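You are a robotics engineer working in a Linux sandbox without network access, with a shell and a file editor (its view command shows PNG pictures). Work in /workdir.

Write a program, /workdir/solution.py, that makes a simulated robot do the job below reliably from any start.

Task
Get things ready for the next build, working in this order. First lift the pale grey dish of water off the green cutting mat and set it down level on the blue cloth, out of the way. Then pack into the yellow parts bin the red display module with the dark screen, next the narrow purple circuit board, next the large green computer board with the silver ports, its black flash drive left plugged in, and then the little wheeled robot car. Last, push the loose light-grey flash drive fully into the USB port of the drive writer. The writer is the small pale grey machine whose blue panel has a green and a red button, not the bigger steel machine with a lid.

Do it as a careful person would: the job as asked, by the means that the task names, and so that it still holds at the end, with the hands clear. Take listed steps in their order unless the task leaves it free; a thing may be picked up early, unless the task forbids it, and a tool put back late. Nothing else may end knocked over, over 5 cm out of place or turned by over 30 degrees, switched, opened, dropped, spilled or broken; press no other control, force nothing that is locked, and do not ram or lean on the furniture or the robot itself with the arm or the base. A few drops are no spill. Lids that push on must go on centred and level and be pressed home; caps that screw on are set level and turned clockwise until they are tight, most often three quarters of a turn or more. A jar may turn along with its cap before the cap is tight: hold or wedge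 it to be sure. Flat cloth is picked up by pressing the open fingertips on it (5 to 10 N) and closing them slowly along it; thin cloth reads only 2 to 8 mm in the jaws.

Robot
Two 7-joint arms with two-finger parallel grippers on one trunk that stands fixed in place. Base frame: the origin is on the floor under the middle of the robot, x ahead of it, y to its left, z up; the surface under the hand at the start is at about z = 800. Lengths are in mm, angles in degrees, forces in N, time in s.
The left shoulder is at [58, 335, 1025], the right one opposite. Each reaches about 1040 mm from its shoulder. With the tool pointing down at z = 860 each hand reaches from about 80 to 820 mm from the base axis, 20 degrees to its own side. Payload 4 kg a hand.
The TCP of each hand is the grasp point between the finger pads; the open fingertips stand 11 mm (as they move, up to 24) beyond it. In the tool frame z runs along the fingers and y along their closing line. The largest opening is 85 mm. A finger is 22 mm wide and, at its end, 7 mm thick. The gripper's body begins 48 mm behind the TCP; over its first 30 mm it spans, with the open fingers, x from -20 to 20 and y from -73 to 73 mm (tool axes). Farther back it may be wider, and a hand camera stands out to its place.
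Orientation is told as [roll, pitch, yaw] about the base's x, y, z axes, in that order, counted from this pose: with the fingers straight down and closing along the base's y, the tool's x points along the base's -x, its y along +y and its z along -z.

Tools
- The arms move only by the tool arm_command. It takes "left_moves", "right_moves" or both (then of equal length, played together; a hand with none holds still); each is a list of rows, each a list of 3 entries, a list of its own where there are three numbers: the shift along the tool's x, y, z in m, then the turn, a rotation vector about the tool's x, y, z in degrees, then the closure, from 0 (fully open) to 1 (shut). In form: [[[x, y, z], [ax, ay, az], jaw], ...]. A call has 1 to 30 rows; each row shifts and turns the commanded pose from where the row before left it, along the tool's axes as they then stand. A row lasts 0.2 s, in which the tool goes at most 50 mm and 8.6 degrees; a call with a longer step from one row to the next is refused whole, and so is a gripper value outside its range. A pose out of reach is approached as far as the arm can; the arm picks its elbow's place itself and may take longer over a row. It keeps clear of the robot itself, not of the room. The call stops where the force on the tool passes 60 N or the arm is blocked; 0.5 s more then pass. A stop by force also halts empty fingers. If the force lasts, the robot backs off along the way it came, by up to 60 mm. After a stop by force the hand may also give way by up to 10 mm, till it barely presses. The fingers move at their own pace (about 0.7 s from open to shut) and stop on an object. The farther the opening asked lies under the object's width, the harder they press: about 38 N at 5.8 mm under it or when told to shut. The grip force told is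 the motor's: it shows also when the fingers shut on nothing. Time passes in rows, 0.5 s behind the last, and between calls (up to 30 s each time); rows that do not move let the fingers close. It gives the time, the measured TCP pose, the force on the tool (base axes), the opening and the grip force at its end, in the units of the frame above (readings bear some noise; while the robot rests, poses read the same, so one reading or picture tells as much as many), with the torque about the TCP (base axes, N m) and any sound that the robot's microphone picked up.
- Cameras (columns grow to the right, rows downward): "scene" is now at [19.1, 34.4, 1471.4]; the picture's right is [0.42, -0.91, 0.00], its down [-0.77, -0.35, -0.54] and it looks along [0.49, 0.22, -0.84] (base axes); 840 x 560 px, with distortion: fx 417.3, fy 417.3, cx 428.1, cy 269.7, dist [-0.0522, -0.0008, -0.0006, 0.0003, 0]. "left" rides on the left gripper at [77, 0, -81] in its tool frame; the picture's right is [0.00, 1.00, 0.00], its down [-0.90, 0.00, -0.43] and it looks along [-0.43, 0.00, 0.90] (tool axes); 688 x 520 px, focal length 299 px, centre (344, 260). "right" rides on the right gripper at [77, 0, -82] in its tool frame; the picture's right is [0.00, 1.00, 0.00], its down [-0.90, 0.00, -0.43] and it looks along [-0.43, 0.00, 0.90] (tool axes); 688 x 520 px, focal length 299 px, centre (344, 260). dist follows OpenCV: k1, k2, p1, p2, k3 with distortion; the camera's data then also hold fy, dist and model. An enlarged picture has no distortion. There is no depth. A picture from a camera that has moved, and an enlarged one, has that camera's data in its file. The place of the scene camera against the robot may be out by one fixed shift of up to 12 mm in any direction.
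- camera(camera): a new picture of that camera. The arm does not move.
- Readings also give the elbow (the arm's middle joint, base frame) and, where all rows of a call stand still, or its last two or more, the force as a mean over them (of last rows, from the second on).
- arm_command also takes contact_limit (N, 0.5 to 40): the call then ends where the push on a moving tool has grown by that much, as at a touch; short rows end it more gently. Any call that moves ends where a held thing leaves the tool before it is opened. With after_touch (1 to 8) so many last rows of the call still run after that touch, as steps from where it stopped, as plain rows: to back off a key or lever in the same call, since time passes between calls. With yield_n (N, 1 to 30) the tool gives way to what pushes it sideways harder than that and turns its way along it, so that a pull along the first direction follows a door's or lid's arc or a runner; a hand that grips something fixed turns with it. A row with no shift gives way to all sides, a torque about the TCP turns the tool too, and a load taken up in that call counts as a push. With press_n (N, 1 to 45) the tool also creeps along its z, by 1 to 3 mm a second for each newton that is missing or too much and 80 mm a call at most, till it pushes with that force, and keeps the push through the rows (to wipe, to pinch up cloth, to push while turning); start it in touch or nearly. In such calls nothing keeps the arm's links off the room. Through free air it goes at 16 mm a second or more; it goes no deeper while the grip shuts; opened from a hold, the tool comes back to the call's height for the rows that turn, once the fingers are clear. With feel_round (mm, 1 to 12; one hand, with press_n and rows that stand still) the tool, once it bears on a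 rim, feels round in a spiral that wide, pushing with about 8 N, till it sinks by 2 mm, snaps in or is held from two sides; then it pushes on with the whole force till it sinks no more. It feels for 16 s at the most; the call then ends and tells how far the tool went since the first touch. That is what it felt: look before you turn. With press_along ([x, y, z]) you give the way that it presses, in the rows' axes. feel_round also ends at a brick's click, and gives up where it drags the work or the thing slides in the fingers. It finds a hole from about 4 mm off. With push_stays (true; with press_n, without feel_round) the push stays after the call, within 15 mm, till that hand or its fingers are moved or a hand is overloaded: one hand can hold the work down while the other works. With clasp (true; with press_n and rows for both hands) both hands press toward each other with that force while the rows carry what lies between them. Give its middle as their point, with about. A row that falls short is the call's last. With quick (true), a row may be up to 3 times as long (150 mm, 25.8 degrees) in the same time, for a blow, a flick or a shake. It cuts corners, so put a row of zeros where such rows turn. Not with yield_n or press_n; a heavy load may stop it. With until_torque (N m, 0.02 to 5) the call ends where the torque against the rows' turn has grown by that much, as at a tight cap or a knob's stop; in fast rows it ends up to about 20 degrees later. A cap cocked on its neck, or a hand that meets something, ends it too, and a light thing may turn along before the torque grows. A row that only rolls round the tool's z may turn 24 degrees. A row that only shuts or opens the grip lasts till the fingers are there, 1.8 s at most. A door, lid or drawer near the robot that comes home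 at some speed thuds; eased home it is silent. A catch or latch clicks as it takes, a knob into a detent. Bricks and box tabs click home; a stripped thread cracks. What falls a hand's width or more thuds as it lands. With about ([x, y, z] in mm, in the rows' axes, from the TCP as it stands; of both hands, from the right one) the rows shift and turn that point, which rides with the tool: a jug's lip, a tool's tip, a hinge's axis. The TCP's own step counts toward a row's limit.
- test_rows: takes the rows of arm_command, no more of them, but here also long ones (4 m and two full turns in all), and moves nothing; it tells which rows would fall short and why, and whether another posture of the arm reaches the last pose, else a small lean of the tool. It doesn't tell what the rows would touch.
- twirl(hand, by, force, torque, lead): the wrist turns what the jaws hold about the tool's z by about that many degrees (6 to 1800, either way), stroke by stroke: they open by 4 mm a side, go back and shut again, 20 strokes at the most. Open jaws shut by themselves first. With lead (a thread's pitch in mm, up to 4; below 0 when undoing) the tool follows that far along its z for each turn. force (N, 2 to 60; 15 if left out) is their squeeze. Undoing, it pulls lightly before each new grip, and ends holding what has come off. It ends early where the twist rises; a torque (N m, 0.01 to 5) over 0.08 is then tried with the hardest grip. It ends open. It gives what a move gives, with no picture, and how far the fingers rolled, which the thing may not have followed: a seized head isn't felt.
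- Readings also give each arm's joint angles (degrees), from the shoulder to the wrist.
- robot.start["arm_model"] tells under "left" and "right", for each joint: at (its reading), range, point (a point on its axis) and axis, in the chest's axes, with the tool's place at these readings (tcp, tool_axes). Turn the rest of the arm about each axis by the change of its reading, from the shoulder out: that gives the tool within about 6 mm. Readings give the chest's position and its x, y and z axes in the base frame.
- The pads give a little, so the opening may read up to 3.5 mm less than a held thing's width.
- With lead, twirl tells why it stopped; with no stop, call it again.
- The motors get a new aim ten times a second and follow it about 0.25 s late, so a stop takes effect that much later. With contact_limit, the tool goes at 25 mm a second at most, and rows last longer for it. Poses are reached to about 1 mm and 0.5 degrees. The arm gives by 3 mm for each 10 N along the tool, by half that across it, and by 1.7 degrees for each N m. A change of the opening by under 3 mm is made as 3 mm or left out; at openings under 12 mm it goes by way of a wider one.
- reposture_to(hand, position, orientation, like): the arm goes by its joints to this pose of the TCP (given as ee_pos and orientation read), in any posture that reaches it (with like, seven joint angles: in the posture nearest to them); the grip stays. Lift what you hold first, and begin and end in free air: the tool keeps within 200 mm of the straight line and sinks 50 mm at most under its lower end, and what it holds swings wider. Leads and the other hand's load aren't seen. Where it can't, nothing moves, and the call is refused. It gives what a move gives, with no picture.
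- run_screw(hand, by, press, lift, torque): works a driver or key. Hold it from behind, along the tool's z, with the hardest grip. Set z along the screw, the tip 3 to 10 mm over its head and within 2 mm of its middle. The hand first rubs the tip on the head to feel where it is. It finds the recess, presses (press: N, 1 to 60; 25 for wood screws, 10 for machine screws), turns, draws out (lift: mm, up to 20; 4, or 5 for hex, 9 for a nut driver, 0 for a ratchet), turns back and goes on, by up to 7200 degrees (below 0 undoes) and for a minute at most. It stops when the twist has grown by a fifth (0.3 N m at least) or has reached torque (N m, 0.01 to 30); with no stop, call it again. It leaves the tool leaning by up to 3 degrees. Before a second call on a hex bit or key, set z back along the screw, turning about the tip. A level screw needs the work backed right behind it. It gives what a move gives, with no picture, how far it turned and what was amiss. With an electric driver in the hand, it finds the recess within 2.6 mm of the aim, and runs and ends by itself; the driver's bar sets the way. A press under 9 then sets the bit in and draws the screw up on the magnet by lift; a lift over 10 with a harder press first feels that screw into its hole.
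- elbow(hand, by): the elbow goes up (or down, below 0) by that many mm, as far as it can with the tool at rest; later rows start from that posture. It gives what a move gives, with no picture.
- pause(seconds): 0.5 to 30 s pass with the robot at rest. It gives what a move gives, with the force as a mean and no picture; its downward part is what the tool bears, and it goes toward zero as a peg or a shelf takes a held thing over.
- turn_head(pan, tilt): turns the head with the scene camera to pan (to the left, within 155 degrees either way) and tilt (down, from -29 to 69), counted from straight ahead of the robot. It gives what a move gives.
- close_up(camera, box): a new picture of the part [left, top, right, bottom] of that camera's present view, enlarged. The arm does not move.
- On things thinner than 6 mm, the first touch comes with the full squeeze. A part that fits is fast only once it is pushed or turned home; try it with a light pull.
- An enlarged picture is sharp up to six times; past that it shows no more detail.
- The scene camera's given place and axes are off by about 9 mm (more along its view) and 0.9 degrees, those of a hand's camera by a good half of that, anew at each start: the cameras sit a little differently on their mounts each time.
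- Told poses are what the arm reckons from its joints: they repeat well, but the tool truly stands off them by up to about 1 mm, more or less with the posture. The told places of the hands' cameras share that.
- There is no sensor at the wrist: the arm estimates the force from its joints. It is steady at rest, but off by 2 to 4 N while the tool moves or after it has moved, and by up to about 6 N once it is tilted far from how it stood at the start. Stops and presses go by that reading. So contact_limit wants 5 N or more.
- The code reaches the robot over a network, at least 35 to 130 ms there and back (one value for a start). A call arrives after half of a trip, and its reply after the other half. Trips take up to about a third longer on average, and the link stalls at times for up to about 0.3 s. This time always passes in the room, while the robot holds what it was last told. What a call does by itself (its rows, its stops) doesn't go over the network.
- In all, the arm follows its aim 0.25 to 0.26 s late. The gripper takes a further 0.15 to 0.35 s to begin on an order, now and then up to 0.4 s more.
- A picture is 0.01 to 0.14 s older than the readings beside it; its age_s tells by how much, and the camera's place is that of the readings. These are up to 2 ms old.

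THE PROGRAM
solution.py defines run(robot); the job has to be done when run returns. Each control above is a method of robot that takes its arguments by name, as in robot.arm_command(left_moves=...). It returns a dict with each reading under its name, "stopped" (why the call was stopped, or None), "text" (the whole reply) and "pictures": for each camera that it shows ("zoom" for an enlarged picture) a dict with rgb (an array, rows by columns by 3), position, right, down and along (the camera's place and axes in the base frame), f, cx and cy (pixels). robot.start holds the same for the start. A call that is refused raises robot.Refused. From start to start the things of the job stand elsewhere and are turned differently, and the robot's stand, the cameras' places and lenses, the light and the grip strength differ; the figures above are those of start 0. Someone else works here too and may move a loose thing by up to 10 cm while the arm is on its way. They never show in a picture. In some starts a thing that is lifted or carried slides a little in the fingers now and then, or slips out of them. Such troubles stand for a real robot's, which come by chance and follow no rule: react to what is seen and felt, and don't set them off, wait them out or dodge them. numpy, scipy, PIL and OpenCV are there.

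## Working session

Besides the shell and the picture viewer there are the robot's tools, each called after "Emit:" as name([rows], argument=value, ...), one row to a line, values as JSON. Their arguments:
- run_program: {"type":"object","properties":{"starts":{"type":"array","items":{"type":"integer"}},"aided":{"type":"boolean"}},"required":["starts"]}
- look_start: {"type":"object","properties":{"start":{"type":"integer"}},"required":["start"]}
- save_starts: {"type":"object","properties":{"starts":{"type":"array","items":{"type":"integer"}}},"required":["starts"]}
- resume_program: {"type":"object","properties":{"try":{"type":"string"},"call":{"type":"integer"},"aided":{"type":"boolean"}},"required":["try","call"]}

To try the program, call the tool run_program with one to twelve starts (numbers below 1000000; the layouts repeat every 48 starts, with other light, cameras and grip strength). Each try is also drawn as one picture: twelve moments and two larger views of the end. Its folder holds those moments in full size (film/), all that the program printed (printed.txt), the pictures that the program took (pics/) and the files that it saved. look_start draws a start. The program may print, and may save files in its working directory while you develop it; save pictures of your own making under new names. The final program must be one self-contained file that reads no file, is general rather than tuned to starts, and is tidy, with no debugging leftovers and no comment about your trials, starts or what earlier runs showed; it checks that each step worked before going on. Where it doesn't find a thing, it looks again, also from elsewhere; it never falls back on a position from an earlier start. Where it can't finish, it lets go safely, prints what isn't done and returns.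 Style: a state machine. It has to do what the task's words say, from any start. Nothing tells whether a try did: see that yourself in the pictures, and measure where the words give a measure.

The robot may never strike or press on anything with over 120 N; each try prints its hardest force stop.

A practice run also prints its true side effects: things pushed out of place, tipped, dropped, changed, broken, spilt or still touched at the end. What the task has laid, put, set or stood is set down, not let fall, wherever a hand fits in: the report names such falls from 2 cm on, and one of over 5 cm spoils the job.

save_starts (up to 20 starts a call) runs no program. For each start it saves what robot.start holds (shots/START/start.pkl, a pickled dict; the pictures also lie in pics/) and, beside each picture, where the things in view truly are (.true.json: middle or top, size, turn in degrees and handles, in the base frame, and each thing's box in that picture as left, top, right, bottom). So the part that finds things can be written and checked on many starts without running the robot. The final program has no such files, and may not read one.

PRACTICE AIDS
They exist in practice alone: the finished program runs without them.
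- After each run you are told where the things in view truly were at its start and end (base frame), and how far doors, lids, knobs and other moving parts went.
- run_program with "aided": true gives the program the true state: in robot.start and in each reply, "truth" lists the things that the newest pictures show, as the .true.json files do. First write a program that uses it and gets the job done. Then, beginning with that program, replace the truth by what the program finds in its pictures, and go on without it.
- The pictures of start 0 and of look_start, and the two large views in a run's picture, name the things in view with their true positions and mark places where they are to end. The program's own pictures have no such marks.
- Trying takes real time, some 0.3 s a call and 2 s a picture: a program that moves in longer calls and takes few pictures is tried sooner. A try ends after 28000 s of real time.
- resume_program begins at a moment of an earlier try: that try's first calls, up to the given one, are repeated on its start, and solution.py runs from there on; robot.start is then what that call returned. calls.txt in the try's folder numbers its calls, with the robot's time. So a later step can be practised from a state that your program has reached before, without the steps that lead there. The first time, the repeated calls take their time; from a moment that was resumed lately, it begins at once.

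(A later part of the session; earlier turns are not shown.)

```bash
cd /workdir; sed -n 255,535p src/h_job.py
```

```text
        comfort = hand.arm.chain.slack(target) / 50
        if comfort > 0.15:
            comfort = min(comfort, hand.pilot.comfort(shifted(target, height * UP), 4, hold.release, alone=True))
        return 2 - 6 * (1 - comfort) ** 2 if comfort > 0.15 else None

    def stowings(self, thing, hold):
        """Poses of the thing in the bin's frame, each with the room that it and the hand have there."""
        key = (thing.name, hold.pose.tobytes())
        if key not in self.berths:
            walls = bin_walls(np.eye(4))
            points = np.vstack([thing.points, outline(hand_blocks(hold.opening, hold.pose), 10)])
            self.berths[key] = []
            for (along, roll), yaw in itertools.product(thing.berths, (0, 180)):
                place = pose((0, along, 0), turn((roll, 0, 0)) @ turn((0, 0, yaw)))
                place[2, 3] = FLOOR - apply(place, points)[:, 2].min()
                shifts = np.arange(-36, 37, 2.0)
                rooms = np.min([wall.gaps(apply(place, points) + shifts[:, None, None] * [1, 0, 0]) for wall in walls], axis=0)
                best = np.argmax(np.minimum(rooms, 15).min(axis=1) + 0.1 * np.minimum(rooms, 15).mean(axis=1))
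                self.berths[key].append((shifted(place, (shifts[best], 0, 0)), rooms[best].min()))
        return self.berths[key]

    def seats(self, port, hold):
        """The drive fully in the port, either way round."""
        for yaw in (90, -90) if hold.firm else ():
            place = port @ upright(0, 0, 0, yaw) @ pose((0, 0, 11), turn((0, 90, 0))) @ inverse(DRIVE_AXIS)
            yield Spot(place, gap(self.room.obstacles(), outline(hand_blocks(hold.release, place @ hold.pose), 10)), 30)

    def spots(self, thing, hold):
        goal = thing.goal
        if goal is self.things.cloth:
            return [Spot(upright(goal.pose[0, 3] + ahead, goal.pose[1, 3], BENCH + 3.5, heading(thing.pose) + yaw),
                         5 - abs(yaw) / 150 - ahead / 25, Hand.HOVER) for ahead in (0, 15) for yaw in range(-135, 181, 45)]
        if goal is self.things.bin:
            return [Spot(goal.pose @ place, room, RIM + 14) for place, room in self.stowings(thing, hold)]
        return self.seats(goal.pose @ PORT_ON_WRITER, hold)

    def best_spot(self, hand, hold, spots, joints=None):
        """The best of these spots for a hand with this grip that comes from these joints, after its merit; or None."""
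        options = []
        for spot in spots:
            if spot.room > 1 and (ease := self.ease(hand, spot.pose, hold, spot.height)) is not None:
                final = hand.arm.chain.posture(shifted(spot.pose @ hold.pose, spot.height * UP))
                swing = 0 if joints is None else np.linalg.norm(final - joints) / 180
                options.append((min(spot.room, 5) + ease - swing ** 3, spot))
        return max(options, key=lambda option: option[0], default=None)

    def meeting(self, giver, given, taken):
        """A pose of the drive between the arms at which both hands reach their grips, or None."""
        taker = self.other(giver)
        fingers = np.array([given.pose[:3, 2], taken.pose[:3, 2], given.pose[:3, 0]])
        hazards = self.room.hazards(self.things.drive)
        for height, dip, y, x in itertools.product((980, 1050), (45, 20, 70, 0), (0, 60), (500, 580)):
            ahead = turn((0, dip, 0))[:, 0]
            ways = [ahead - [0, hand.arm.sign, 0] for hand in (giver, taker)] + [ahead]
            axes = Rotation.align_vectors(ways, fingers, [1, 1, 0.01])[0].as_matrix()
            place = pose((x, self.things.mat.pose[1, 3] + y, height), axes)
            if gap(hazards, place[:3, 3]) > 40 and all(hand.pilot.comfort(place @ hold.pose, 20, hold.opening, alone=True) > 0.5
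                                                       for hand, hold in ((giver, given), (taker, taken))):
                return place
        return None

    @staticmethod
    def room_between(given, taken):
        """How near two hands come that hold the drive in these grips."""
        return min(gap(hand_blocks(given.width, given.pose), outline(hand_blocks(width, taken.pose), 6))
                   for width in (taken.width, taken.opening))

    def onward_grip(self, giver, given, relays=1):
        """The grip in which the other hand best takes over the drive, after its merit; None where there is none."""
        taker, drive, options = self.other(giver), self.things.drive, []
        for taken in TAIL_GRIPS + PLUG_END_GRIPS * relays:
            if self.room_between(given, taken) > 1.5:
                if taken.firm:
                    found = self.best_spot(taker, taken, self.spots(drive, taken))
                else:
                    found = self.onward_grip(taker, taken, 0)
                if found:
                    options.append((found[0] - 1.5 - 0.05 * len(options), taken))
        options.sort(key=lambda option: -option[0])
        return next((option for option in options if self.meeting(giver, given, option[1]) is not None), None)

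    def outlook(self, hand, thing, place, hold):
        """The merit of the best way to the goal with the thing taken from this place in this grip."""
        joints = hand.arm.chain.posture(shifted(place @ hold.pose, Hand.HOVER * UP))
        found = self.best_spot(hand, hold, self.spots(thing, hold), joints)
        if found is None and thing is self.things.drive:
            found = self.onward_grip(hand, hold)
        return found[0] if found else NOWHERE

    def picks(self, thing, place):
        """The hands and grips that can lift the thing from a pose, the best first; those that lead nowhere come last."""
        options = []
        for hand, hold in itertools.product(self.hands, [hold for hold in thing.grips if points_down(place @ hold.pose)]):
            room, ground = self.finger_room(thing, place, hold), self.ground_room(thing, place, hold)
            if room > -1 and ground > -3 and (ease := self.ease(hand, place, hold, Hand.HOVER)) is not None:
                merit = 2 * min(room, 4) + ease - 4 * (ground < 1.2) + self.outlook(hand, thing, place, hold)
                options.append((merit, hand, hold))
        return sorted(options, key=lambda option: -option[0])

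    def pulls(self, thing):
        """Shifts along the bench after which the thing could be picked; the short ones, toward the open, first."""
        place, walls, hazards = levelled(thing.stance) @ thing.rest, self.walls, self.room.hazards(thing)
        points, middle, open_bench = apply(place, thing.points), place[:3, 3], apply(self.things.mat.pose, (-200, 0, 0))
        shifts = [length * turn((0, 0, way))[:, 0] for length in (30, 55, 80, 110) for way in range(0, 360, 30)]
        for shift in sorted(shifts, key=lambda shift: np.linalg.norm(shift) + 0.3 * np.linalg.norm(middle + shift - open_bench)):
            if (gap(walls, points + np.linspace(0, shift, 6)[:, None]) > min(gap(walls, points), 3) - 1
                    and gap(hazards, middle + shift) > min(gap(hazards, middle), 0) - 20
                    and self.picks(thing, shifted(place, shift))):
                yield shift

    def touch(self, thing, shift):
        """A hand and its pose with the shut fingertips on top of the thing, or behind the slick drive, to move it by the shift."""
        walls, tops, own = self.walls, thing.tops, []
        if thing is self.things.drive:
            middle, own = tops.mean(axis=0), thing.blocks(thing.settled)
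            point = middle + (((tops - middle) @ unit(shift)).min() - 10) * unit(shift)
            point[2] = tops[:, 2].min()
        else:
            point = max((apply(thing.settled, (thing.press_at + x, y, 4)) for x in (0, -4, 4) for y in (0, -5, 5)),
                        key=lambda point: min(gap(walls, point), 16))
            point[2] = tops[np.linalg.norm((tops - point)[:, :2], axis=1) < 12, 2].max(initial=point[2])
        body, tips = outline(hand_blocks(0), 15), outline(hand_blocks(0)[:2], 40)
        for lean, toward, roll in itertools.product((12, 25, 40, 52), range(0, 360, 30), (180, 0, 90, 270)):
            axes = tool_axes(toward + roll, lean, toward)
            heights = tips @ axes[2]
            tool = pose(point - axes @ tips[heights < heights.min() + 0.5].mean(axis=0), axes)
            if (gap(walls, apply(tool, body) + np.linspace(0, shift, 4)[:, None]) > (1.5 if lean < 40 else -2)
                    and gap(own, apply(tool, body) + np.linspace(0, 30 * UP, 6)[:, None]) > 2):
                for hand in sorted(self.hands, key=lambda hand: -hand.arm.sign * point[1]):
                    if all(hand.pilot.comfort(shifted(tool, way + Hand.HOVER * UP), 2, 1, alone=True) > 0.3 for way in (0, shift)):
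                        return hand, tool
        return None


# ---------------------------------------------------------------- the job

class Job:
    """The state machine: each state does one step, checks it, and names the next state."""

    MOST_TROUBLES, MOST_STEPS = 10, 70

    def __init__(self, robot):
        self.link = Link(robot)
        self.things = things = make_things()
        self.room = Room(things)
        self.hands = [Hand(self.link, side, self.room) for side in ("left", "right")]
        self.errands = [things.dish, things.display, things.purple, things.green, things.car, things.drive]
        self.scout = Scout(self.link, things, self.hands)
        self.planner = Planner(things, self.room, self.hands, self.errands)
        self.hand = self.hold = None
        self.surveyed, self.fallen_in = False, 0
        self.begin_errand()

    def begin_errand(self):
        self.troubles = self.troubles_at_grasp = self.steps = 0
        self.prepared = self.snapped = False
        self.forget()

    def forget(self):
        """Give the places that were found wanting another chance."""
        self.mirages, self.fumbles, self.scout.decoys = [], [], []
        for hand in self.hands:
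            hand.pilot.dead_ends = []

    @property
    def thing(self):
        return self.errands[0]

    def run(self):
        state = self.survey
        while state:
            self.steps += 1
            if self.troubles > self.MOST_TROUBLES or self.steps > self.MOST_STEPS:
                state = self.give_up
            try:
                state = state()
            except (Trouble, ValueError, cv2.error) as trouble:
                print(f"{state.__name__}: {trouble}")
                self.troubles += getattr(trouble, "weight", 1)
                state = None if state == self.give_up else self.recover

    # ------------------------------------------------------------ getting to know the bench

    def survey(self):
        things, head = self.things, self.scout.head
        for hand in self.hands:
            hand.pilot.park()
        self.link.call("turn_head", pan=(0, 8, -8)[self.troubles % 3], tilt=55)
        view = head.picture()
        for thing, turns in ((things.mat, 90), (things.bin, 180)):
            found = thing.shape.find(view, upright(560, 0, BENCH, 0), (380, 450), turns, play=(99, 99, 15, 1, 1, 99))
            if found.rating < 0.5:
                raise Trouble(f"the {thing.name} is not to be seen")
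            thing.pose = upright(*found.pose[:2, 3], BENCH, heading(found.pose))
        return self.calibrate

    def calibrate(self):
        mat, head = self.things.mat, self.scout.head
        frame = upright(*apply(mat.pose, (-74, 0, 5)), 0)
        overview = head.close_up(patch(frame[:3, 3], 190))
        for hand in self.hands:
            hand.arm.camera.correction, head.correction = calibrate(hand.tour(frame[:3, 3]), overview, frame)
            hand.pilot.park()
        mat.pose = levelled(mat.shape.find(head.picture(), mat.pose, 40, turns=6, play=SLIDING).pose)
        return self.take_stock

    def take_stock(self):
        """Find every thing; the search for each begins in the part of the bench where such a thing is kept."""
        things = self.things
        self.scout.require(things.bin)
        for thing, hint in ((things.cloth, (-280, 280)), (things.writer, (250, -70)), (things.dish, (-50, 110)),
                            (things.car, (0, 110)), (things.display, (0, -30)), (things.purple, (0, -30)),
                            (things.green, (0, -30)), (things.drive, (50, -260))):
            self.scout.require(thing, apply(things.mat.pose, (*hint, 0)))
        self.surveyed = True
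        return self.prepare

    # ------------------------------------------------------------ moving one thing

    def prepare(self):
        """With the hands out of the way, measure the errand's goal and note how everything looks."""
        for hand in self.hands:
            hand.pilot.park()
        self.scout.mark_goal(self.thing.goal)
        self.scout.remember()
        self.prepared = True
        return self.plan

    def employ(self, hand, width):
        self.hand = hand
        self.planner.other(hand).pilot.park()
        if hand.pilot.winding > 70:
            hand.pilot.unwind()
        hand.arm.set_width(width)

    def plan(self):
        """Choose hand and grip, if possible not at a place where the fingers have failed before."""
        place = self.thing.settled
        options = self.planner.picks(self.thing, place)
        if not options or len(self.fumbles) > 2:
            return self.drag
        _, hand, self.hold = min(options, key=lambda option: sum(
            distance(place @ option[2].pose, fumble) < 8 for fumble in self.fumbles))
        self.employ(hand, self.hold.opening)
        return self.approach

    def drag(self):
        """Slide a thing that the fingers cannot get round into the open, with the shut fingertips."""
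        thing, planner, fumbled = self.thing, self.planner, len(self.fumbles) > 2
        self.forget()
        if thing.press_at is None or not self.scout.inspect(thing, thing.pose[:3, 3], 30):
            raise Trouble(f"no hand can get at the {thing.name}")
        if not fumbled and planner.picks(thing, thing.settled):
            return self.plan
        ways = ((shift, *found) for shift in planner.pulls(thing) if (found := planner.touch(thing, shift)))
        shift, hand, tool = next(ways, (None, None, None))
        if hand is None:
            raise Trouble(f"the {thing.name} cannot be slid into the open", weight=3)
        self.employ(hand, 0)
        hand.pilot.go(shifted(tool, Hand.HOVER * UP))
        hand.arm.line(shifted(tool, 30 * UP), step=10)
        if hand.creep(shifted(tool, -10 * UP), slow=20) > 2:
            if thing is self.things.drive:
                hand.retreat(2 * UP)
                hand.arm.line(shifted(hand.arm.pose, shift + 10 * unit(shift)), step=4, contact_limit=10)
            else:
                hand.arm.line(shifted(hand.arm.pose, shift), step=4, press_n=8, press_along=(-hand.arm.pose[2, :3]).tolist())
        hand.retreat(Hand.HOVER * UP)
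        raise Trouble(f"the {thing.name} had to be slid into the open")

    def approach(self):
        """Hover over the thing and measure it from there, until the hand stands right above the grip."""
        thing, hand, planner = self.thing, self.hand, self.planner
        hand.pilot.go(shifted(thing.settled @ self.hold.pose, Hand.HOVER * UP))
        view = hand.look(thing.surroundings(thing.pose, 30))
        if not self.scout.pinpoint(thing, view):
            if any(distance(thing.pose, mirage) < 15 for mirage in self.mirages):
                self.scout.decoys += thing.blocks(thing.pose)
            self.mirages.append(thing.pose)
            raise Trouble(f"the {thing.name} is no longer where it was")
        place, planned = thing.settled, self.hold.pose
```

```bash
cd /workdir; cat src/c_space.py src/g_hand.py
```

```text
# ---------------------------------------------------------------- free space

class Block:
    """A box given by its bounds in a frame; `rounding` widens it like a cylinder about its z."""

    def __init__(self, frame, xs, ys, zs, rounding=0.0):
        bounds = np.sort([xs, ys, zs], axis=1)
        self.pose = frame @ pose(bounds.mean(axis=1))
        self.half = np.diff(bounds, axis=1)[:, 0] / 2
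        self.rounding = rounding

    def gaps(self, points):
        """Signed distances of points from the block."""
        out = np.abs(apply(inverse(self.pose), points)) - self.half
        level = np.linalg.norm(np.maximum(out[..., :2], 0), axis=-1) + np.minimum(out[..., :2].max(axis=-1), 0)
        level, tall = level - self.rounding, out[..., 2]
        return np.hypot(np.maximum(level, 0), np.maximum(tall, 0)) + np.minimum(np.maximum(level, tall), 0)

    def crossed(self, origin, points):
        """Which of the straight lines from the origin to the points pass through the block."""
        start = apply(inverse(self.pose), origin)
        way = apply(inverse(self.pose), points) - start
        half = self.half + [self.rounding + 1, self.rounding + 1, 1]
        bounds = np.sort([(side * half - start) / np.where(way == 0, 1e-9, way) for side in (-1, 1)], axis=0)
        return np.maximum(bounds[0].max(axis=1), 0) < np.minimum(bounds[1].min(axis=1), 1)

    def outline(self, spacing):
        """Points along the block's edges."""
        if self.rounding:
            around = np.linspace(0, 2 * np.pi, 16, endpoint=False)
            heights = np.linspace(-self.half[2], self.half[2], int(self.half[2] / spacing) + 2)
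            return apply(self.pose, [(self.rounding * np.cos(a), self.rounding * np.sin(a), z)
                                     for a in around for z in heights])
        points = []
        for axis in range(3):
            ticks = [(-h, h) for h in self.half]
            ticks[axis] = np.linspace(-self.half[axis], self.half[axis], int(2 * self.half[axis] / spacing) + 2)
            points.extend(itertools.product(*ticks))
        return apply(self.pose, np.unique(points, axis=0))


def fingertip(width):
    """How far the fingertips stand beyond the TCP at an opening."""
    return float(np.interp(width, [0, 17, 34, 59, 72, 85], [24, 23.8, 22.7, 18.8, 15.5, 11]))


def hand_blocks(width, frame=np.eye(4)):
    """The gripper with its cameras, at an opening; the two pads come first."""
    tip, inner = fingertip(width), width / 2
    blocks = [Block(frame, (-11, 11), (s * inner, s * (inner + 7)), (tip - 38, tip)) for s in (1, -1)]
    for s in (1, -1):
        low, high = np.array([s * (inner + 24), tip - 55]), np.array([s * (56 + 0.05 * width), -64 - 0.32 * width])
        link = frame @ pose((0, *low), turn((np.degrees(np.arctan2(low[0] - high[0], high[1] - low[1])), 0, 0)))
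        blocks += [Block(frame, (-9, 9), (s * (inner + 7), s * (inner + 13)), (tip - 46, tip - 6)),
                   Block(frame, (-19, 19), (s * inner, s * (inner + 22)), (tip - 75, tip - 44)),
                   Block(link, (-14, 14), (-6, 6), (-6, np.linalg.norm(high - low) + 6))]
    camera = frame @ pose((77, 0, -84), turn((0, -25.5, 0)))
    return blocks + [Block(frame, (-20, 20), (-42, 42), (-105, -50)),
                     Block(frame, (-53, -30), (-15, 15), (-122, -83)),
                     Block(camera, (-13, 13), (-14, 14), (-29, -4)),
                     Block(frame, (37, 70), (-6, 6), (-128, -103)),
                     Block(frame, (30, 78), (-48, 48), (-168, -136)),
                     Block(frame, (0, 0), (0, 0), (-250, -100), rounding=38)]


def outline(blocks, spacing):
    return np.vstack([block.outline(spacing) for block in blocks])


def gap(blocks, points):
    return min((block.gaps(points).min() for block in blocks), default=np.inf)


class Pilot:
    """Takes one arm from pose to pose by routes that were checked against the room."""

    TRUNK = [Block(np.eye(4), (-300, 90), (-210, 210), (0, 1150)), Block(np.eye(4), (-300, 90), (-150, 150), (0, 1650))]
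    DETOURS = [(0, 0), (0, 50), (60, 30), (60, 100), (0, 130), (130, 0), (130, 60), (130, 160), (220, 0), (220, 100), (220, 180)]

    def __init__(self, arm, room):
        self.arm, self.room = arm, room
        self.dead_ends = []
        self.carry()

    def carry(self, points=np.zeros((0, 3)), hazards=(), spillable=False):
        """Note the load: points on it in the tool's frame, and the zones that it had better not pass over."""
        self.load, self.hazards, self.spillable = points, hazards, spillable

    def body(self, width=None):
        """Points on the hand with its load, or on the bare hand at another opening."""
        if width:
            return outline(hand_blocks(width), 25)
        return np.vstack([self.body(self.arm.width + 1), self.load])

    def clearance(self, joints, body, blocks, narrow=6):
        """The least gap to these blocks; near the trunk, where the arm keeps its links clear by itself, it is only narrow."""
        tool, points, _ = self.arm.chain.forward(joints)
        links = np.vstack([np.linspace(points[3], points[5], 8), np.linspace(points[5], points[6], 4)[1:-1]])
        return min(gap(blocks + self.TRUNK, apply(tool, body)), gap(blocks, links) - LINK_RADIUS,
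                   gap(blocks, np.linspace(points[3], points[1], 5)[:3]) - ELBOW_RADIUS,
                   max(gap(self.TRUNK, links) - LINK_RADIUS, narrow))

    def rehearse(self, joints, poses):
        """The joints at each of these poses in turn, as far as the arm can follow them."""
        chain = self.arm.chain
        least = min(-3.0, chain.leeway(joints) - 1)
        for target in poses:
            joints = chain.track(joints, target, 3)
            tool = chain.forward(joints)[0]
            if distance(tool, target) > 4 or angle(tool, target) > 2 or chain.leeway(joints) < least:
                return
            yield joints

    def stage(self, axes):
        """A pose with these axes in the open, in front of the arm's shoulder."""
        wrist = np.array([330.0, self.arm.sign * 300, 1100 - 260 * min(axes[2, 2], 0)])
        return pose(wrist + self.arm.chain.hand_length * axes[:, 2], axes)

    def detours(self, start, goal):
        """Pairs of poses over the start and the goal, ever higher and nearer to the shoulder; with water, the low ones first."""
        yield start, goal
        top = max(start[2, 3], goal[2, 3])
        for back, rise in sorted(self.DETOURS, key=lambda detour: detour[1] * self.spillable):
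            yield [shifted(p, (top + rise - p[2, 3]) * UP + back * np.clip(p[0, 3] / 300 - 1, 0, 1)
                           * unit((self.arm.chain.shoulder - p[:3, 3]) * [1, 1, 0])) for p in (start, goal)]

    def routes(self, start, goal, postures):
        """Lists of waypoints, the plainest first; the middle part is straight in space or in the joints, and
        water goes round the clutter rather than over it."""
        if self.spillable and distance(start, goal) > 60:
            for share in (0.6, 1.0):
                yield [start, shifted(start, share * (goal[:3, 3] - start[:3, 3]) * [1, 0, 0]), goal]
        for over in self.detours(start, goal):
            yield [start, *over, goal]
            if angle(start, goal) > 30:
                ends = [[q, *self.rehearse(q, blend(p, o, 40, 8))][-1] for q, p, o in zip(postures, (start, goal), over)]
                swing = [self.arm.chain.forward(q)[0] for q in np.linspace(*ends, 8)[1:-1]]
                yield [start, over[0], *swing, over[1], goal]
        for rise in (40, 120):
            yield [start, shifted(start, rise * UP), self.stage(start[:3, :3]), self.stage(goal[:3, :3]),
                   shifted(goal, rise * UP), goal]

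    def risk(self, poses):
        """How bad a slip on this way would be, in coarse steps: by the load's height and its way over hazards."""
        if not len(self.load):
            return 0
        path = np.array([apply(p, self.load.mean(axis=0)) for p in poses])
        return round((path[:, 2].max() - path[-1, 2] - 3 * min(gap(self.hazards, path), 0)) / 50)

    def route(self, goal, step, step_deg):
        """Row poses of the plainest roomy way to the goal, or else of the least narrow one; None where there is none."""
        joints, final = self.arm.joints, self.arm.chain.posture(goal)
        if final is None:
            return None
        body, blocks = self.body(), self.room.obstacles(self.arm, self.spillable)
        narrow = 16 if len(self.load) else 6
        roomy = min(18, *(self.clearance(q, body, blocks, narrow) - 2 for q in (joints, final)))
        furniture = self.room.furniture()
        strict = min(0, self.clearance(joints, body, furniture) - 2)

        def room_at(posture):
            room = self.clearance(posture, body, blocks, narrow)
            return room if room > strict or self.clearance(posture, body, furniture) > strict else -np.inf

        ways = ([p for a, b in zip(waypoints, waypoints[1:]) if a is not b for p in blend(a, b, step, step_deg)]
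                for waypoints in self.routes(self.arm.pose, goal, (joints, final)))
        best, merit = None, -np.inf
        for poses in sorted(ways, key=self.risk) if len(self.load) else ways:
            cost = 2 * self.risk(poses)
            if merit >= roomy - cost:
                break
            rooms = list(itertools.takewhile(lambda room: room > max(min(4, roomy - 3), merit + cost),
                                             map(room_at, self.rehearse(joints, poses))))
            if len(rooms) == len(poses):
                best, merit = poses, min(*rooms, roomy) - cost
        return best

    def travel(self, goal, step=40, step_deg=8):
        """Follow a clear route to the goal; tells whether there was one."""
        way = self.route(goal, step, step_deg)
        stopped = way and self.arm.follow(way)
        if stopped:
            raise Trouble(f"the {self.arm.side} arm was stopped on its way: {stopped}")
        return way is not None

    def unwind(self):
        """Go into the open and there, by the joints, into the arm's plainest posture."""
        arm = self.arm
        if not any(self.travel(self.stage(turn((0, 0, yaw)) @ arm.pose[:3, :3])) for yaw in (0, 45, -45, 90, -90)):
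            raise Trouble(f"the {arm.side} arm finds no way into the open")
        if not arm.reposture(self.stage(tool_axes(180))):
            raise Trouble(f"the {arm.side} arm cannot change its posture")

    def go(self, goal, step=40, step_deg=8):
        arm, unwound = self.arm, self.spillable
        for _ in range(4):
            if self.travel(goal, step, step_deg):
                if distance(arm.pose, goal) < 4 and angle(arm.pose, goal) < 2:
                    return
            elif not unwound:
                self.unwind()
                unwound = True
            else:
                break
        self.dead_ends.append(goal)
        raise Trouble(f"the {arm.side} arm finds no clear way")

    def comfort(self, target, margin=12, width=None, alone=False):
        """How far from its limits the arm stands at a pose, from 0 (it cannot) to 1; alone, the other arm is ignored."""
        chain = self.arm.chain
        joints = chain.posture(target)
        if (joints is None or any(distance(target, end) < 15 and angle(target, end) < 8 for end in self.dead_ends)
                or self.clearance(joints, self.body(width), self.room.obstacles(None if alone else self.arm)) < margin):
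            return 0.0
        return min(chain.slack(target) / 50, chain.leeway(joints) / 15, 1.0)

    @property
    def winding(self):
        """By how many degrees the joints differ from the plainest posture for the tool's pose."""
        plain = self.arm.chain.posture(self.arm.pose)
        return 0 if plain is None else np.abs(self.arm.joints - plain).max()

    def park(self):
        """Wait beside the head camera's view, in a plain posture."""
        arm = self.arm
        place = pose((270, arm.sign * 540, 1090), tool_axes(180))
        if distance(arm.pose, place) > 5 or angle(arm.pose, place) > 3:
            self.go(place)
        if self.winding > 35:
            arm.reposture(place)



# ---------------------------------------------------------------- looking and handling

def patch(centre, half):
    """Corners of a square patch of the bench, with room for what stands on it."""
    return np.array([(centre[0] + x, centre[1] + y, BENCH + z) for x in (-half, half) for y in (-half, half) for z in (0, 60)])


class Hand:
    """An arm with its pilot, and what it holds."""

    HOVER, LOW = 70.0, 28.0
    CALIBRATION = [(0, 20, 0, 300, 0, 0), (0, 20, 0, 400, -40, 110), (-80, 20, 0, 260, -20, 0),
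                   (-80, 35, -50, 330, 0, 0), (0, 40, 0, 300, 30, -60), (80, 30, 40, 280, 0, 30),
                   (80, 15, 0, 360, -60, 0), (0, 8, 0, 230, -20, 0)]

    def __init__(self, link, side, room):
        self.arm = Arm(link, side)
        self.pilot = Pilot(self.arm, room)
        self.room = room
        room.arms.append(self.arm)
        self.held = self.grip = self.refuge = None

    def tour(self, centre):
        """Pictures of one spot from many sides and distances."""
        arm, views = self.arm, []
        for yaw, lean, toward, span, dx, dy in self.CALIBRATION:
            axes = tool_axes(180 + arm.sign * yaw, lean, arm.sign * toward)
            target = arm.facing(centre + [dx, arm.sign * dy, 0], axes, span)
            if self.pilot.comfort(target):
                self.pilot.go(target)
                views.append(arm.camera.picture())
        if len(views) < 5:
            raise Trouble(f"the {arm.side} hand cannot look round the mat")
        return views

    def blocks(self):
        return hand_blocks(self.arm.width, self.arm.pose)

    def look(self, points):
        view = self.arm.camera.close_up(points)
        view.screens = self.blocks()[:8]
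        return view

    def look_past_load(self, points):
        view = self.look(points)
        view.screens += self.held.blocks(self.load_pose)
        return view

    def lookout(self, centre, span, lean, aside=0.0, roll=0.0):
        """A tool pose from which the camera faces a point, along the line from the shoulder or turned aside from it."""
        toward = aside + np.degrees(np.arctan2(*(centre - self.arm.chain.shoulder)[1::-1]))
        return self.arm.facing(centre, tool_axes(180 + toward + roll, lean, toward), span)

    def look_from_above(self, points, span):
        """Go where the camera has these points in view, as steeply as reach allows; None where it cannot."""
        centre = (points.min(axis=0) + points.max(axis=0)) / 2
        for extra, lean in itertools.product((0, 80), (25, 15, 35, 45, 55, 0)):
            target = self.lookout(centre, span + extra, lean)
            if self.pilot.comfort(target, width=85) > 0.2:
                self.arm.set_width(85)
                self.pilot.go(target)
                return self.look(points)
        return None

    def look_at_load(self, holder, beside=np.zeros((0, 3))):
        """Go where the camera sees the other hand's load from the side, and the points beside it; None where it cannot."""
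        place, writer = holder.load_pose, self.room.things.writer
        screens = holder.blocks() + [Block(writer.pose, (-65, 65), (4, 74), (0, 77))]
        points = np.vstack([apply(place, holder.held.points), beside])
        centre, options = (points.min(axis=0) + points.max(axis=0)) / 2, []
        for stand in itertools.product((220, 290, 360), range(10, 86, 15), range(-100, 101, 20), (0, 90, 180, 270)):
            target = self.lookout(centre, *stand)
            eye = apply(target, self.arm.camera.mount[:3, 3])
            sight = unit(eye - centre)
            sideways, broadside = abs(sight @ holder.arm.pose[:3, 1]), abs(sight @ place[:3, 2])
            if sideways > 0.5 and broadside > 0.3 and sight[2] > 0.33 and self.arm.chain.slack(target) > 20:
                seen = 1 - np.any([block.crossed(eye, points) for block in screens], axis=0).mean()
                effort = stand[0] / 900 + angle(pose(axes=tool_axes(180)), target) / 500
                options.append((2 * seen + sideways + min(broadside, 0.5) - effort, target))
        targets = (target for _, target in sorted(options, key=lambda option: -option[0]) if self.pilot.comfort(target, 20) > 0.4)
        if not any(self.pilot.travel(target) for target in itertools.islice(targets, 5)):
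            return None
        view = self.look(centre + 1.2 * (points - centre) + 14 * unit(points - centre))
        view.screens += screens
        return view

    # ------------------------------------------------------------ holding

    @property
    def load_pose(self):
        return self.arm.pose @ inverse(self.grip.pose)

    @property
    def loaded(self):
        return self.held is not None and self.arm.width > max(0.5 * self.grip.width, self.grip.width - 8)

    @property
    def pinch(self):
        return self.arm.pose @ pose((0, 0, fingertip(self.arm.width) - 5))

    def take_hold(self, thing, hold, place=None):
        """Note what the fingers hold; with its measured place, the grip is corrected to suit."""
        self.held, self.grip = thing, hold if place is None else hold._replace(pose=inverse(place) @ self.arm.pose)
        thing.lifted = True
        self.pilot.carry(apply(inverse(self.grip.pose), thing.points[::3]), self.room.hazards(thing),
                         spillable=thing is self.room.things.dish)

    def close_on(self, hold):
        """Shut the fingers; tells whether they found the grip's width between them, and opens them again if not."""
        found = max(-5, -hold.width / 2) < self.arm.set_width(0) - hold.width < 3
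        if not found:
            self.arm.set_width(hold.opening)
        return found

    def let_go(self):
        self.held.pose = self.load_pose
        self.arm.set_width(self.grip.release)
        self.held = self.grip = None
        self.pilot.carry()

    def feel_hold(self):
        if not self.loaded:
            raise Trouble(f"the {self.held.name} has left the fingers")

    def check_hold(self):
        """Measure with the hand's own camera how the thing sits in the fingers; it may have swung between the pads."""
        self.feel_hold()
        thing, expected, pinch = self.held, self.load_pose, self.pinch
        view = self.look(thing.surroundings(expected, 12))
        best = None
        for swing in (0, 12, -12, 25, -25, 40, -40):
            frame = nudged(pinch, (0, 0, 0, 0, swing, 0)) @ inverse(pinch) @ expected
            found = thing.shape.find(view, frame, 12, turns=6, play=(20, 3, 8, 3, 12, 3), pivot=pinch)
            if best is None or found.rating > 1.2 * best.rating:
                best = found
            if best.rating > 1:
                break
        if best.rating < 0.6:
            raise Trouble(f"the {thing.name} is not made out in the fingers")
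        self.take_hold(thing, self.grip, best.pose)

    def check_hold_in(self, view):
        """Measure in a view from the side how the thing sits in the fingers; tells whether it was made out."""
        thing, expected, play = self.held, self.load_pose, (20, 0.1, 20, 0.3, 60, 0.3)
        fits = [thing.shape.polish([view], expected, play, self.pinch)]
        if fits[0].rating < 0.8:
            side = np.sign(apply(inverse(self.arm.pose), view.pose[:3, 3])[1])
            frame = square_to(expected[:3, 3], side * self.arm.pose[:3, 1])
            fits.append(thing.shape.find(view, frame, 22, 60, inverse(frame) @ expected, play, self.pinch))
        between_pads = apply(self.pinch, [(x, 0, z) for x in range(-9, 10, 3) for z in range(-30, 4, 3)])
        fits = [fit for fit in fits if fit.rating > 0.6 and gap(thing.blocks(fit.pose), between_pads) < 0]
        if fits:
            self.take_hold(thing, self.grip, most_likely(fits).pose)
        return bool(fits)

    # ------------------------------------------------------------ short moves

    def creep(self, target, slow=12.0):
        """Move to the target, slowly over the last stretch, or until a touch; tells how many mm are left."""
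        arm = self.arm
        length = distance(arm.pose, target)
        near = shifted(target, (arm.pose[:3, 3] - target[:3, 3]) * min(1.0, slow / max(length, 1e-6)))
        arm.follow((blend(arm.pose, near, 5, 1) if length > slow else []) + blend(near, target, 1.5, 1), contact_limit=6)
        return distance(arm.pose, target)

    def retreat(self, offset, step=15):
        """Move straight by an offset, slowly at first."""
        start = self.arm.pose
        near = shifted(start, offset * min(1.0, 12 / np.linalg.norm(offset)))
        self.arm.follow(blend(start, near, 4, 1) + blend(near, shifted(start, offset), step, 1))

    def put_down(self):
        """Lower the load straight down to a touch, and let go of it."""
        self.creep(shifted(self.arm.pose, (BENCH - self.arm.pose[2, 3]) * UP), slow=60)
        self.let_go()

    def withdraw(self):
        """Rise out of the bin or the clutter, then wait out of the head camera's way."""
        if self.held and not self.loaded:
            self.let_go()
        body, blocks = apply(self.arm.pose, self.pilot.body()), self.room.obstacles(closely=self.pilot.spillable)
        height = next((h for h in range(0, 200, 20) if gap(blocks, body + h * UP) > 5), 0)
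        if height:
            self.retreat(height * UP)
        if self.held:
            self.pilot.go(self.refuge, 12, 2)
        else:
            self.pilot.park()
```

```bash
cd /workdir; cat t3.py t4.py; cat mr; cat mockrun.py
```

```text
exec(open('/workdir/plan48.py').read().split("if __name__")[0])
def explain(j):
    P=j.planner; th=j.things.drive
    for h in j.hands:
        for g in TAIL_GRIPS:
            for sp in P.spots(th,g):
                t=sp.pose@g.pose; sl=h.arm.chain.slack(t); up=shifted(t,30*UP); q=h.arm.chain.posture(up)
                if sp.room>-3 and sl>-15:
                    cl=None
                    if q is not None:
                        tool,pts,_=h.arm.chain.forward(q); B=j.room.obstacles()
                        cl=(round(h.pilot.clearance(q,h.pilot.body(g.release),B)),round(gap(B,np.linspace(pts[3],pts[1],5)[:3])-90),round(h.arm.chain.leeway(q)))
                    print('  ',h.arm.side[0],gd(g),'room %.1f slack %.0f'%(sp.room,sl),cl,P.ease(h,sp.pose,g,30))
if __name__=='__main__':
  j=job(28); del j.errands[:5]; j.things.writer.pose=upright(884.5,-84,800,7.7); j.things.mat.pose=upright(*map(float,sys.argv[1:3]),800,float(sys.argv[3]))
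  explain(j); print(j.planner.picks(j.thing,j.thing.pose)[0][0])
exec(open('/workdir/plan48.py').read().split("if __name__")[0])
NAMES='lamp shelf post psu far vice right slab bin w0 w1 w2'.split()
for s in map(int,sys.argv[1:]):
    j=job(s); P=j.planner; th=j.things.drive; B=j.room.obstacles(); R=[]
    for h in j.hands:
        for g in TAIL_GRIPS:
            for sp in P.spots(th,g):
                t=sp.pose@g.pose; sl=h.arm.chain.slack(t); up=shifted(t,30*UP)
                if sp.room>-4 and sl>7.5 and (q:=h.arm.chain.posture(up)) is not None and h.arm.chain.leeway(q)>2.3:
                    cl=h.pilot.clearance(q,h.pilot.body(g.release),B,99); pts=outline(hand_blocks(g.release,t),10)
                    R.append((min(sp.room+3,cl,(sl-7.5)+4),h.arm.side[0],gd(g),sp.room,cl,sl,NAMES[int(np.argmin([b.gaps(pts).min() for b in B]))]))
    R.sort(reverse=True); R=[r for k,r in enumerate(R) if r[1:3] not in [x[1:3] for x in R[:k]]]
    if R[0][0]<11: print(s,'w',d6(j.things.writer.pose)[[0,1,5]].round(),*['| %s %s room %.1f cl %.1f sl %.0f %s'%r[1:] for r in R[:3]],flush=True)
#!/bin/bash
(timeout 570 python mockrun.py $(seq 0 2 47) 2>&1 | grep -v "all done" > /tmp/m0.txt & timeout 570 python mockrun.py $(seq 1 2 47) 2>&1 | grep -v "all done" > /tmp/m1.txt; wait)
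cat /tmp/m0.txt /tmp/m1.txt | sort -n | sed 's/unwind/U/g; s/:flash//g; s/rows [0-9]* rep [0-9]* //; s/relay 0 //; s/v[ha] d[^|]*|*//g; s/  */ /g' | cut -c1-220 | paste -sd';' | fold -w 4000
"""whole job on the kinematic stand-in, with sight replaced by the truth"""
exec(open('/workdir/plan48.py').read().split("if __name__")[0])
import os
def log(*a,**k): pass
_d6=d6
def play(s,verbose=False,move=None,skip=0):
    j=Job(mock.make(globals(),s)); T=truths(f'start{s}'); th=j.things; off=T['disp'][:2,3]-[686,43]; R=j.link.robot
    if 'bin' not in T: T['bin']=upright(*(BINS.get(s,(290,-280,30))[:2]),800,BINS.get(s,(0,0,30))[2])
    W={getattr(th,a).name:T[b] for a,b in dict(dish='dish',display='disp',purple='mcu',green='sbc',car='car',bin='bin',writer='writer',drive='drive').items()}
    W[th.mat.name]=upright(*(off+[674,50]),800,0); W[th.cloth.name]=upright(*(off+[374,350]),800,0)
    if move: move(W)
    S=j.scout; notes=[]
    def req(t,hint=None):
        if t.pose is None: t.pose=W[t.name]
        return True
    S.locate=req; S.refit=S.pinpoint=S.search=lambda *a,**k:True; S.check_goal=lambda g:None; S.remember=lambda:None; S.gauge_bin=lambda *a:None
    S.free_places=lambda t:[upright(*apply(th.mat.pose,(-120,y,0))[:2],800,0) for y in (0,70)]
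    def survey():
        for h in j.hands: h.pilot.park()
        req(th.mat); req(th.bin); fr=apply(th.mat.pose,(-74,0,5))
        if not skip and not os.environ.get('ONLY'):
          for h in j.hands: h.tour(fr); h.pilot.park()
        del j.errands[:skip]
        if skip: W[th.dish.name]=upright(*W[th.cloth.name][:2,3],803,0)
        if os.environ.get('ONLY'): del j.errands[1:]
        return j.take_stock
    j.survey=survey; j.finish=lambda:None
    for h in j.hands:
        h.check_hold=lambda:None; h.check_hold_in=lambda v:True
        def close_on(hold,h=h): h.arm.set_width(hold.width); return True
        h.close_on=close_on
        def creep(target,slow=12,limit=6,h=h):
            if j.hand is h and h.held and h.held not in (th.drive,th.dish) or (h.held is None and j.thing is th.drive and not j.planner.other(h).held): target=shifted(target,8*UP)
            h.arm.line(target,step=5,step_deg=1); j.link.sounds.append('snap')
            if distance(h.arm.pose,target)>4: notes.append(f'short {distance(h.arm.pose,target):.0f} {j.thing.name}')
            return distance(h.arm.pose,target)
        h.creep=creep
        def unwind(f=h.pilot.unwind,h=h): notes.append('unwind %s %s'%(h.arm.side[0],j.state)); f()
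        h.pilot.unwind=unwind
        def route(goal,*a,f=h.pilot.route,h=h):
            w=f(goal,*a)
            if w and h.pilot.spillable and len(w)>3 and os.environ.get('ONLY'):
                P=np.array([apply(p@inverse(h.grip.pose),th.dish.points) for p in w]); B=j.room.clutter(True)
                notes.append('dish %s n%d top %.0f gaps %.0f %.0f yaw %.0f'%(h.arm.side[0],len(w),P[:,:,2].min(1).max(),gap(B[1:4],P),gap(B[4:],P),angle(h.arm.pose,goal)))
            if w and h.held and not h.pilot.spillable and os.environ.get('FLY'):
                P=np.array([(p@inverse(h.grip.pose))[:3,3] for p in [h.arm.pose]+w]); L=np.linalg.norm(np.diff(P,axis=0),axis=1).sum()
                top=P[:,2].max()-800; x=apply(inverse(th.mat.pose),P)[:,0].min()+674; dd=np.linalg.norm(P[:,:2]-th.dish.pose[:2,3],axis=1).min()
                gb=gap(th.bin.blocks(th.bin.pose),P*[1,1,0]+[0,0,850]) if h.held is th.drive else 999
                if top>int(os.environ['FLY']) or x<300 or dd<130 or gb<40: notes.append('%s:%s n%d top%.0f x%.0f d%.0f'%(j.state[:2],h.held.name[:3],len(w),top,x,dd)+(' b%.0f'%gb if gb<999 else ''))
            return w
        h.pilot.route=route
        def lal(holder,*a,f=h.look_at_load,h=h):
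            v=f(holder,*a)
            if v is None: notes.append('NOVANTAGE '+j.state)
            else:
                p=holder.load_pose; e=v.pose[:3,3]; sg=unit(e-p[:3,3]); P=apply(p,holder.held.points)
                vis=lambda P:1-np.any([b.crossed(e,P) for b in v.screens],axis=0).mean()
                notes.append('v%s d%.0f y%.2f n%.2f s%.2f'%(j.state[0],distance(v.pose,p),abs(sg@holder.arm.pose[:3,1]),abs(sg@p[:3,2]),vis(P))+(' p%.2f'%vis(a[0]) if a else ''))
            return v
        h.look_at_load=lal
    Shape.fit=lambda self,views,place,*a,**k:Fit(self,place,1.5,0,0)
    Shape.find=lambda self,view,frame,half,turns=0,rest=np.eye(4),*a,**k:Fit(self,frame@rest,1.5,0,0)
    state=j.survey; t=time.time(); seq=[]
    while state:
        j.state=state.__name__+':'+(j.thing.name[:5] if j.errands else ''); seq.append(state.__name__)
        if verbose: print(j.state,*[h.arm.joints.round() for h in j.hands])
        try: state=state()
        except Trouble as e: notes.append(f'!!{j.state} {e}'); break
        if len(seq)>80: notes.append('LOOP'); break
    print(s,'rows',R.rows,'rep',R.rep,'ho',seq.count('hand_over'),'relay',seq.count('relay'),'%.0fs'%(time.time()-t),' | '.join(notes),flush=True)
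    return j
if __name__=='__main__':
    import os
    for s in map(int,sys.argv[1:]) if sys.argv[1:] else range(48): play(s,skip=int(os.environ.get('SKIP',0)))
```

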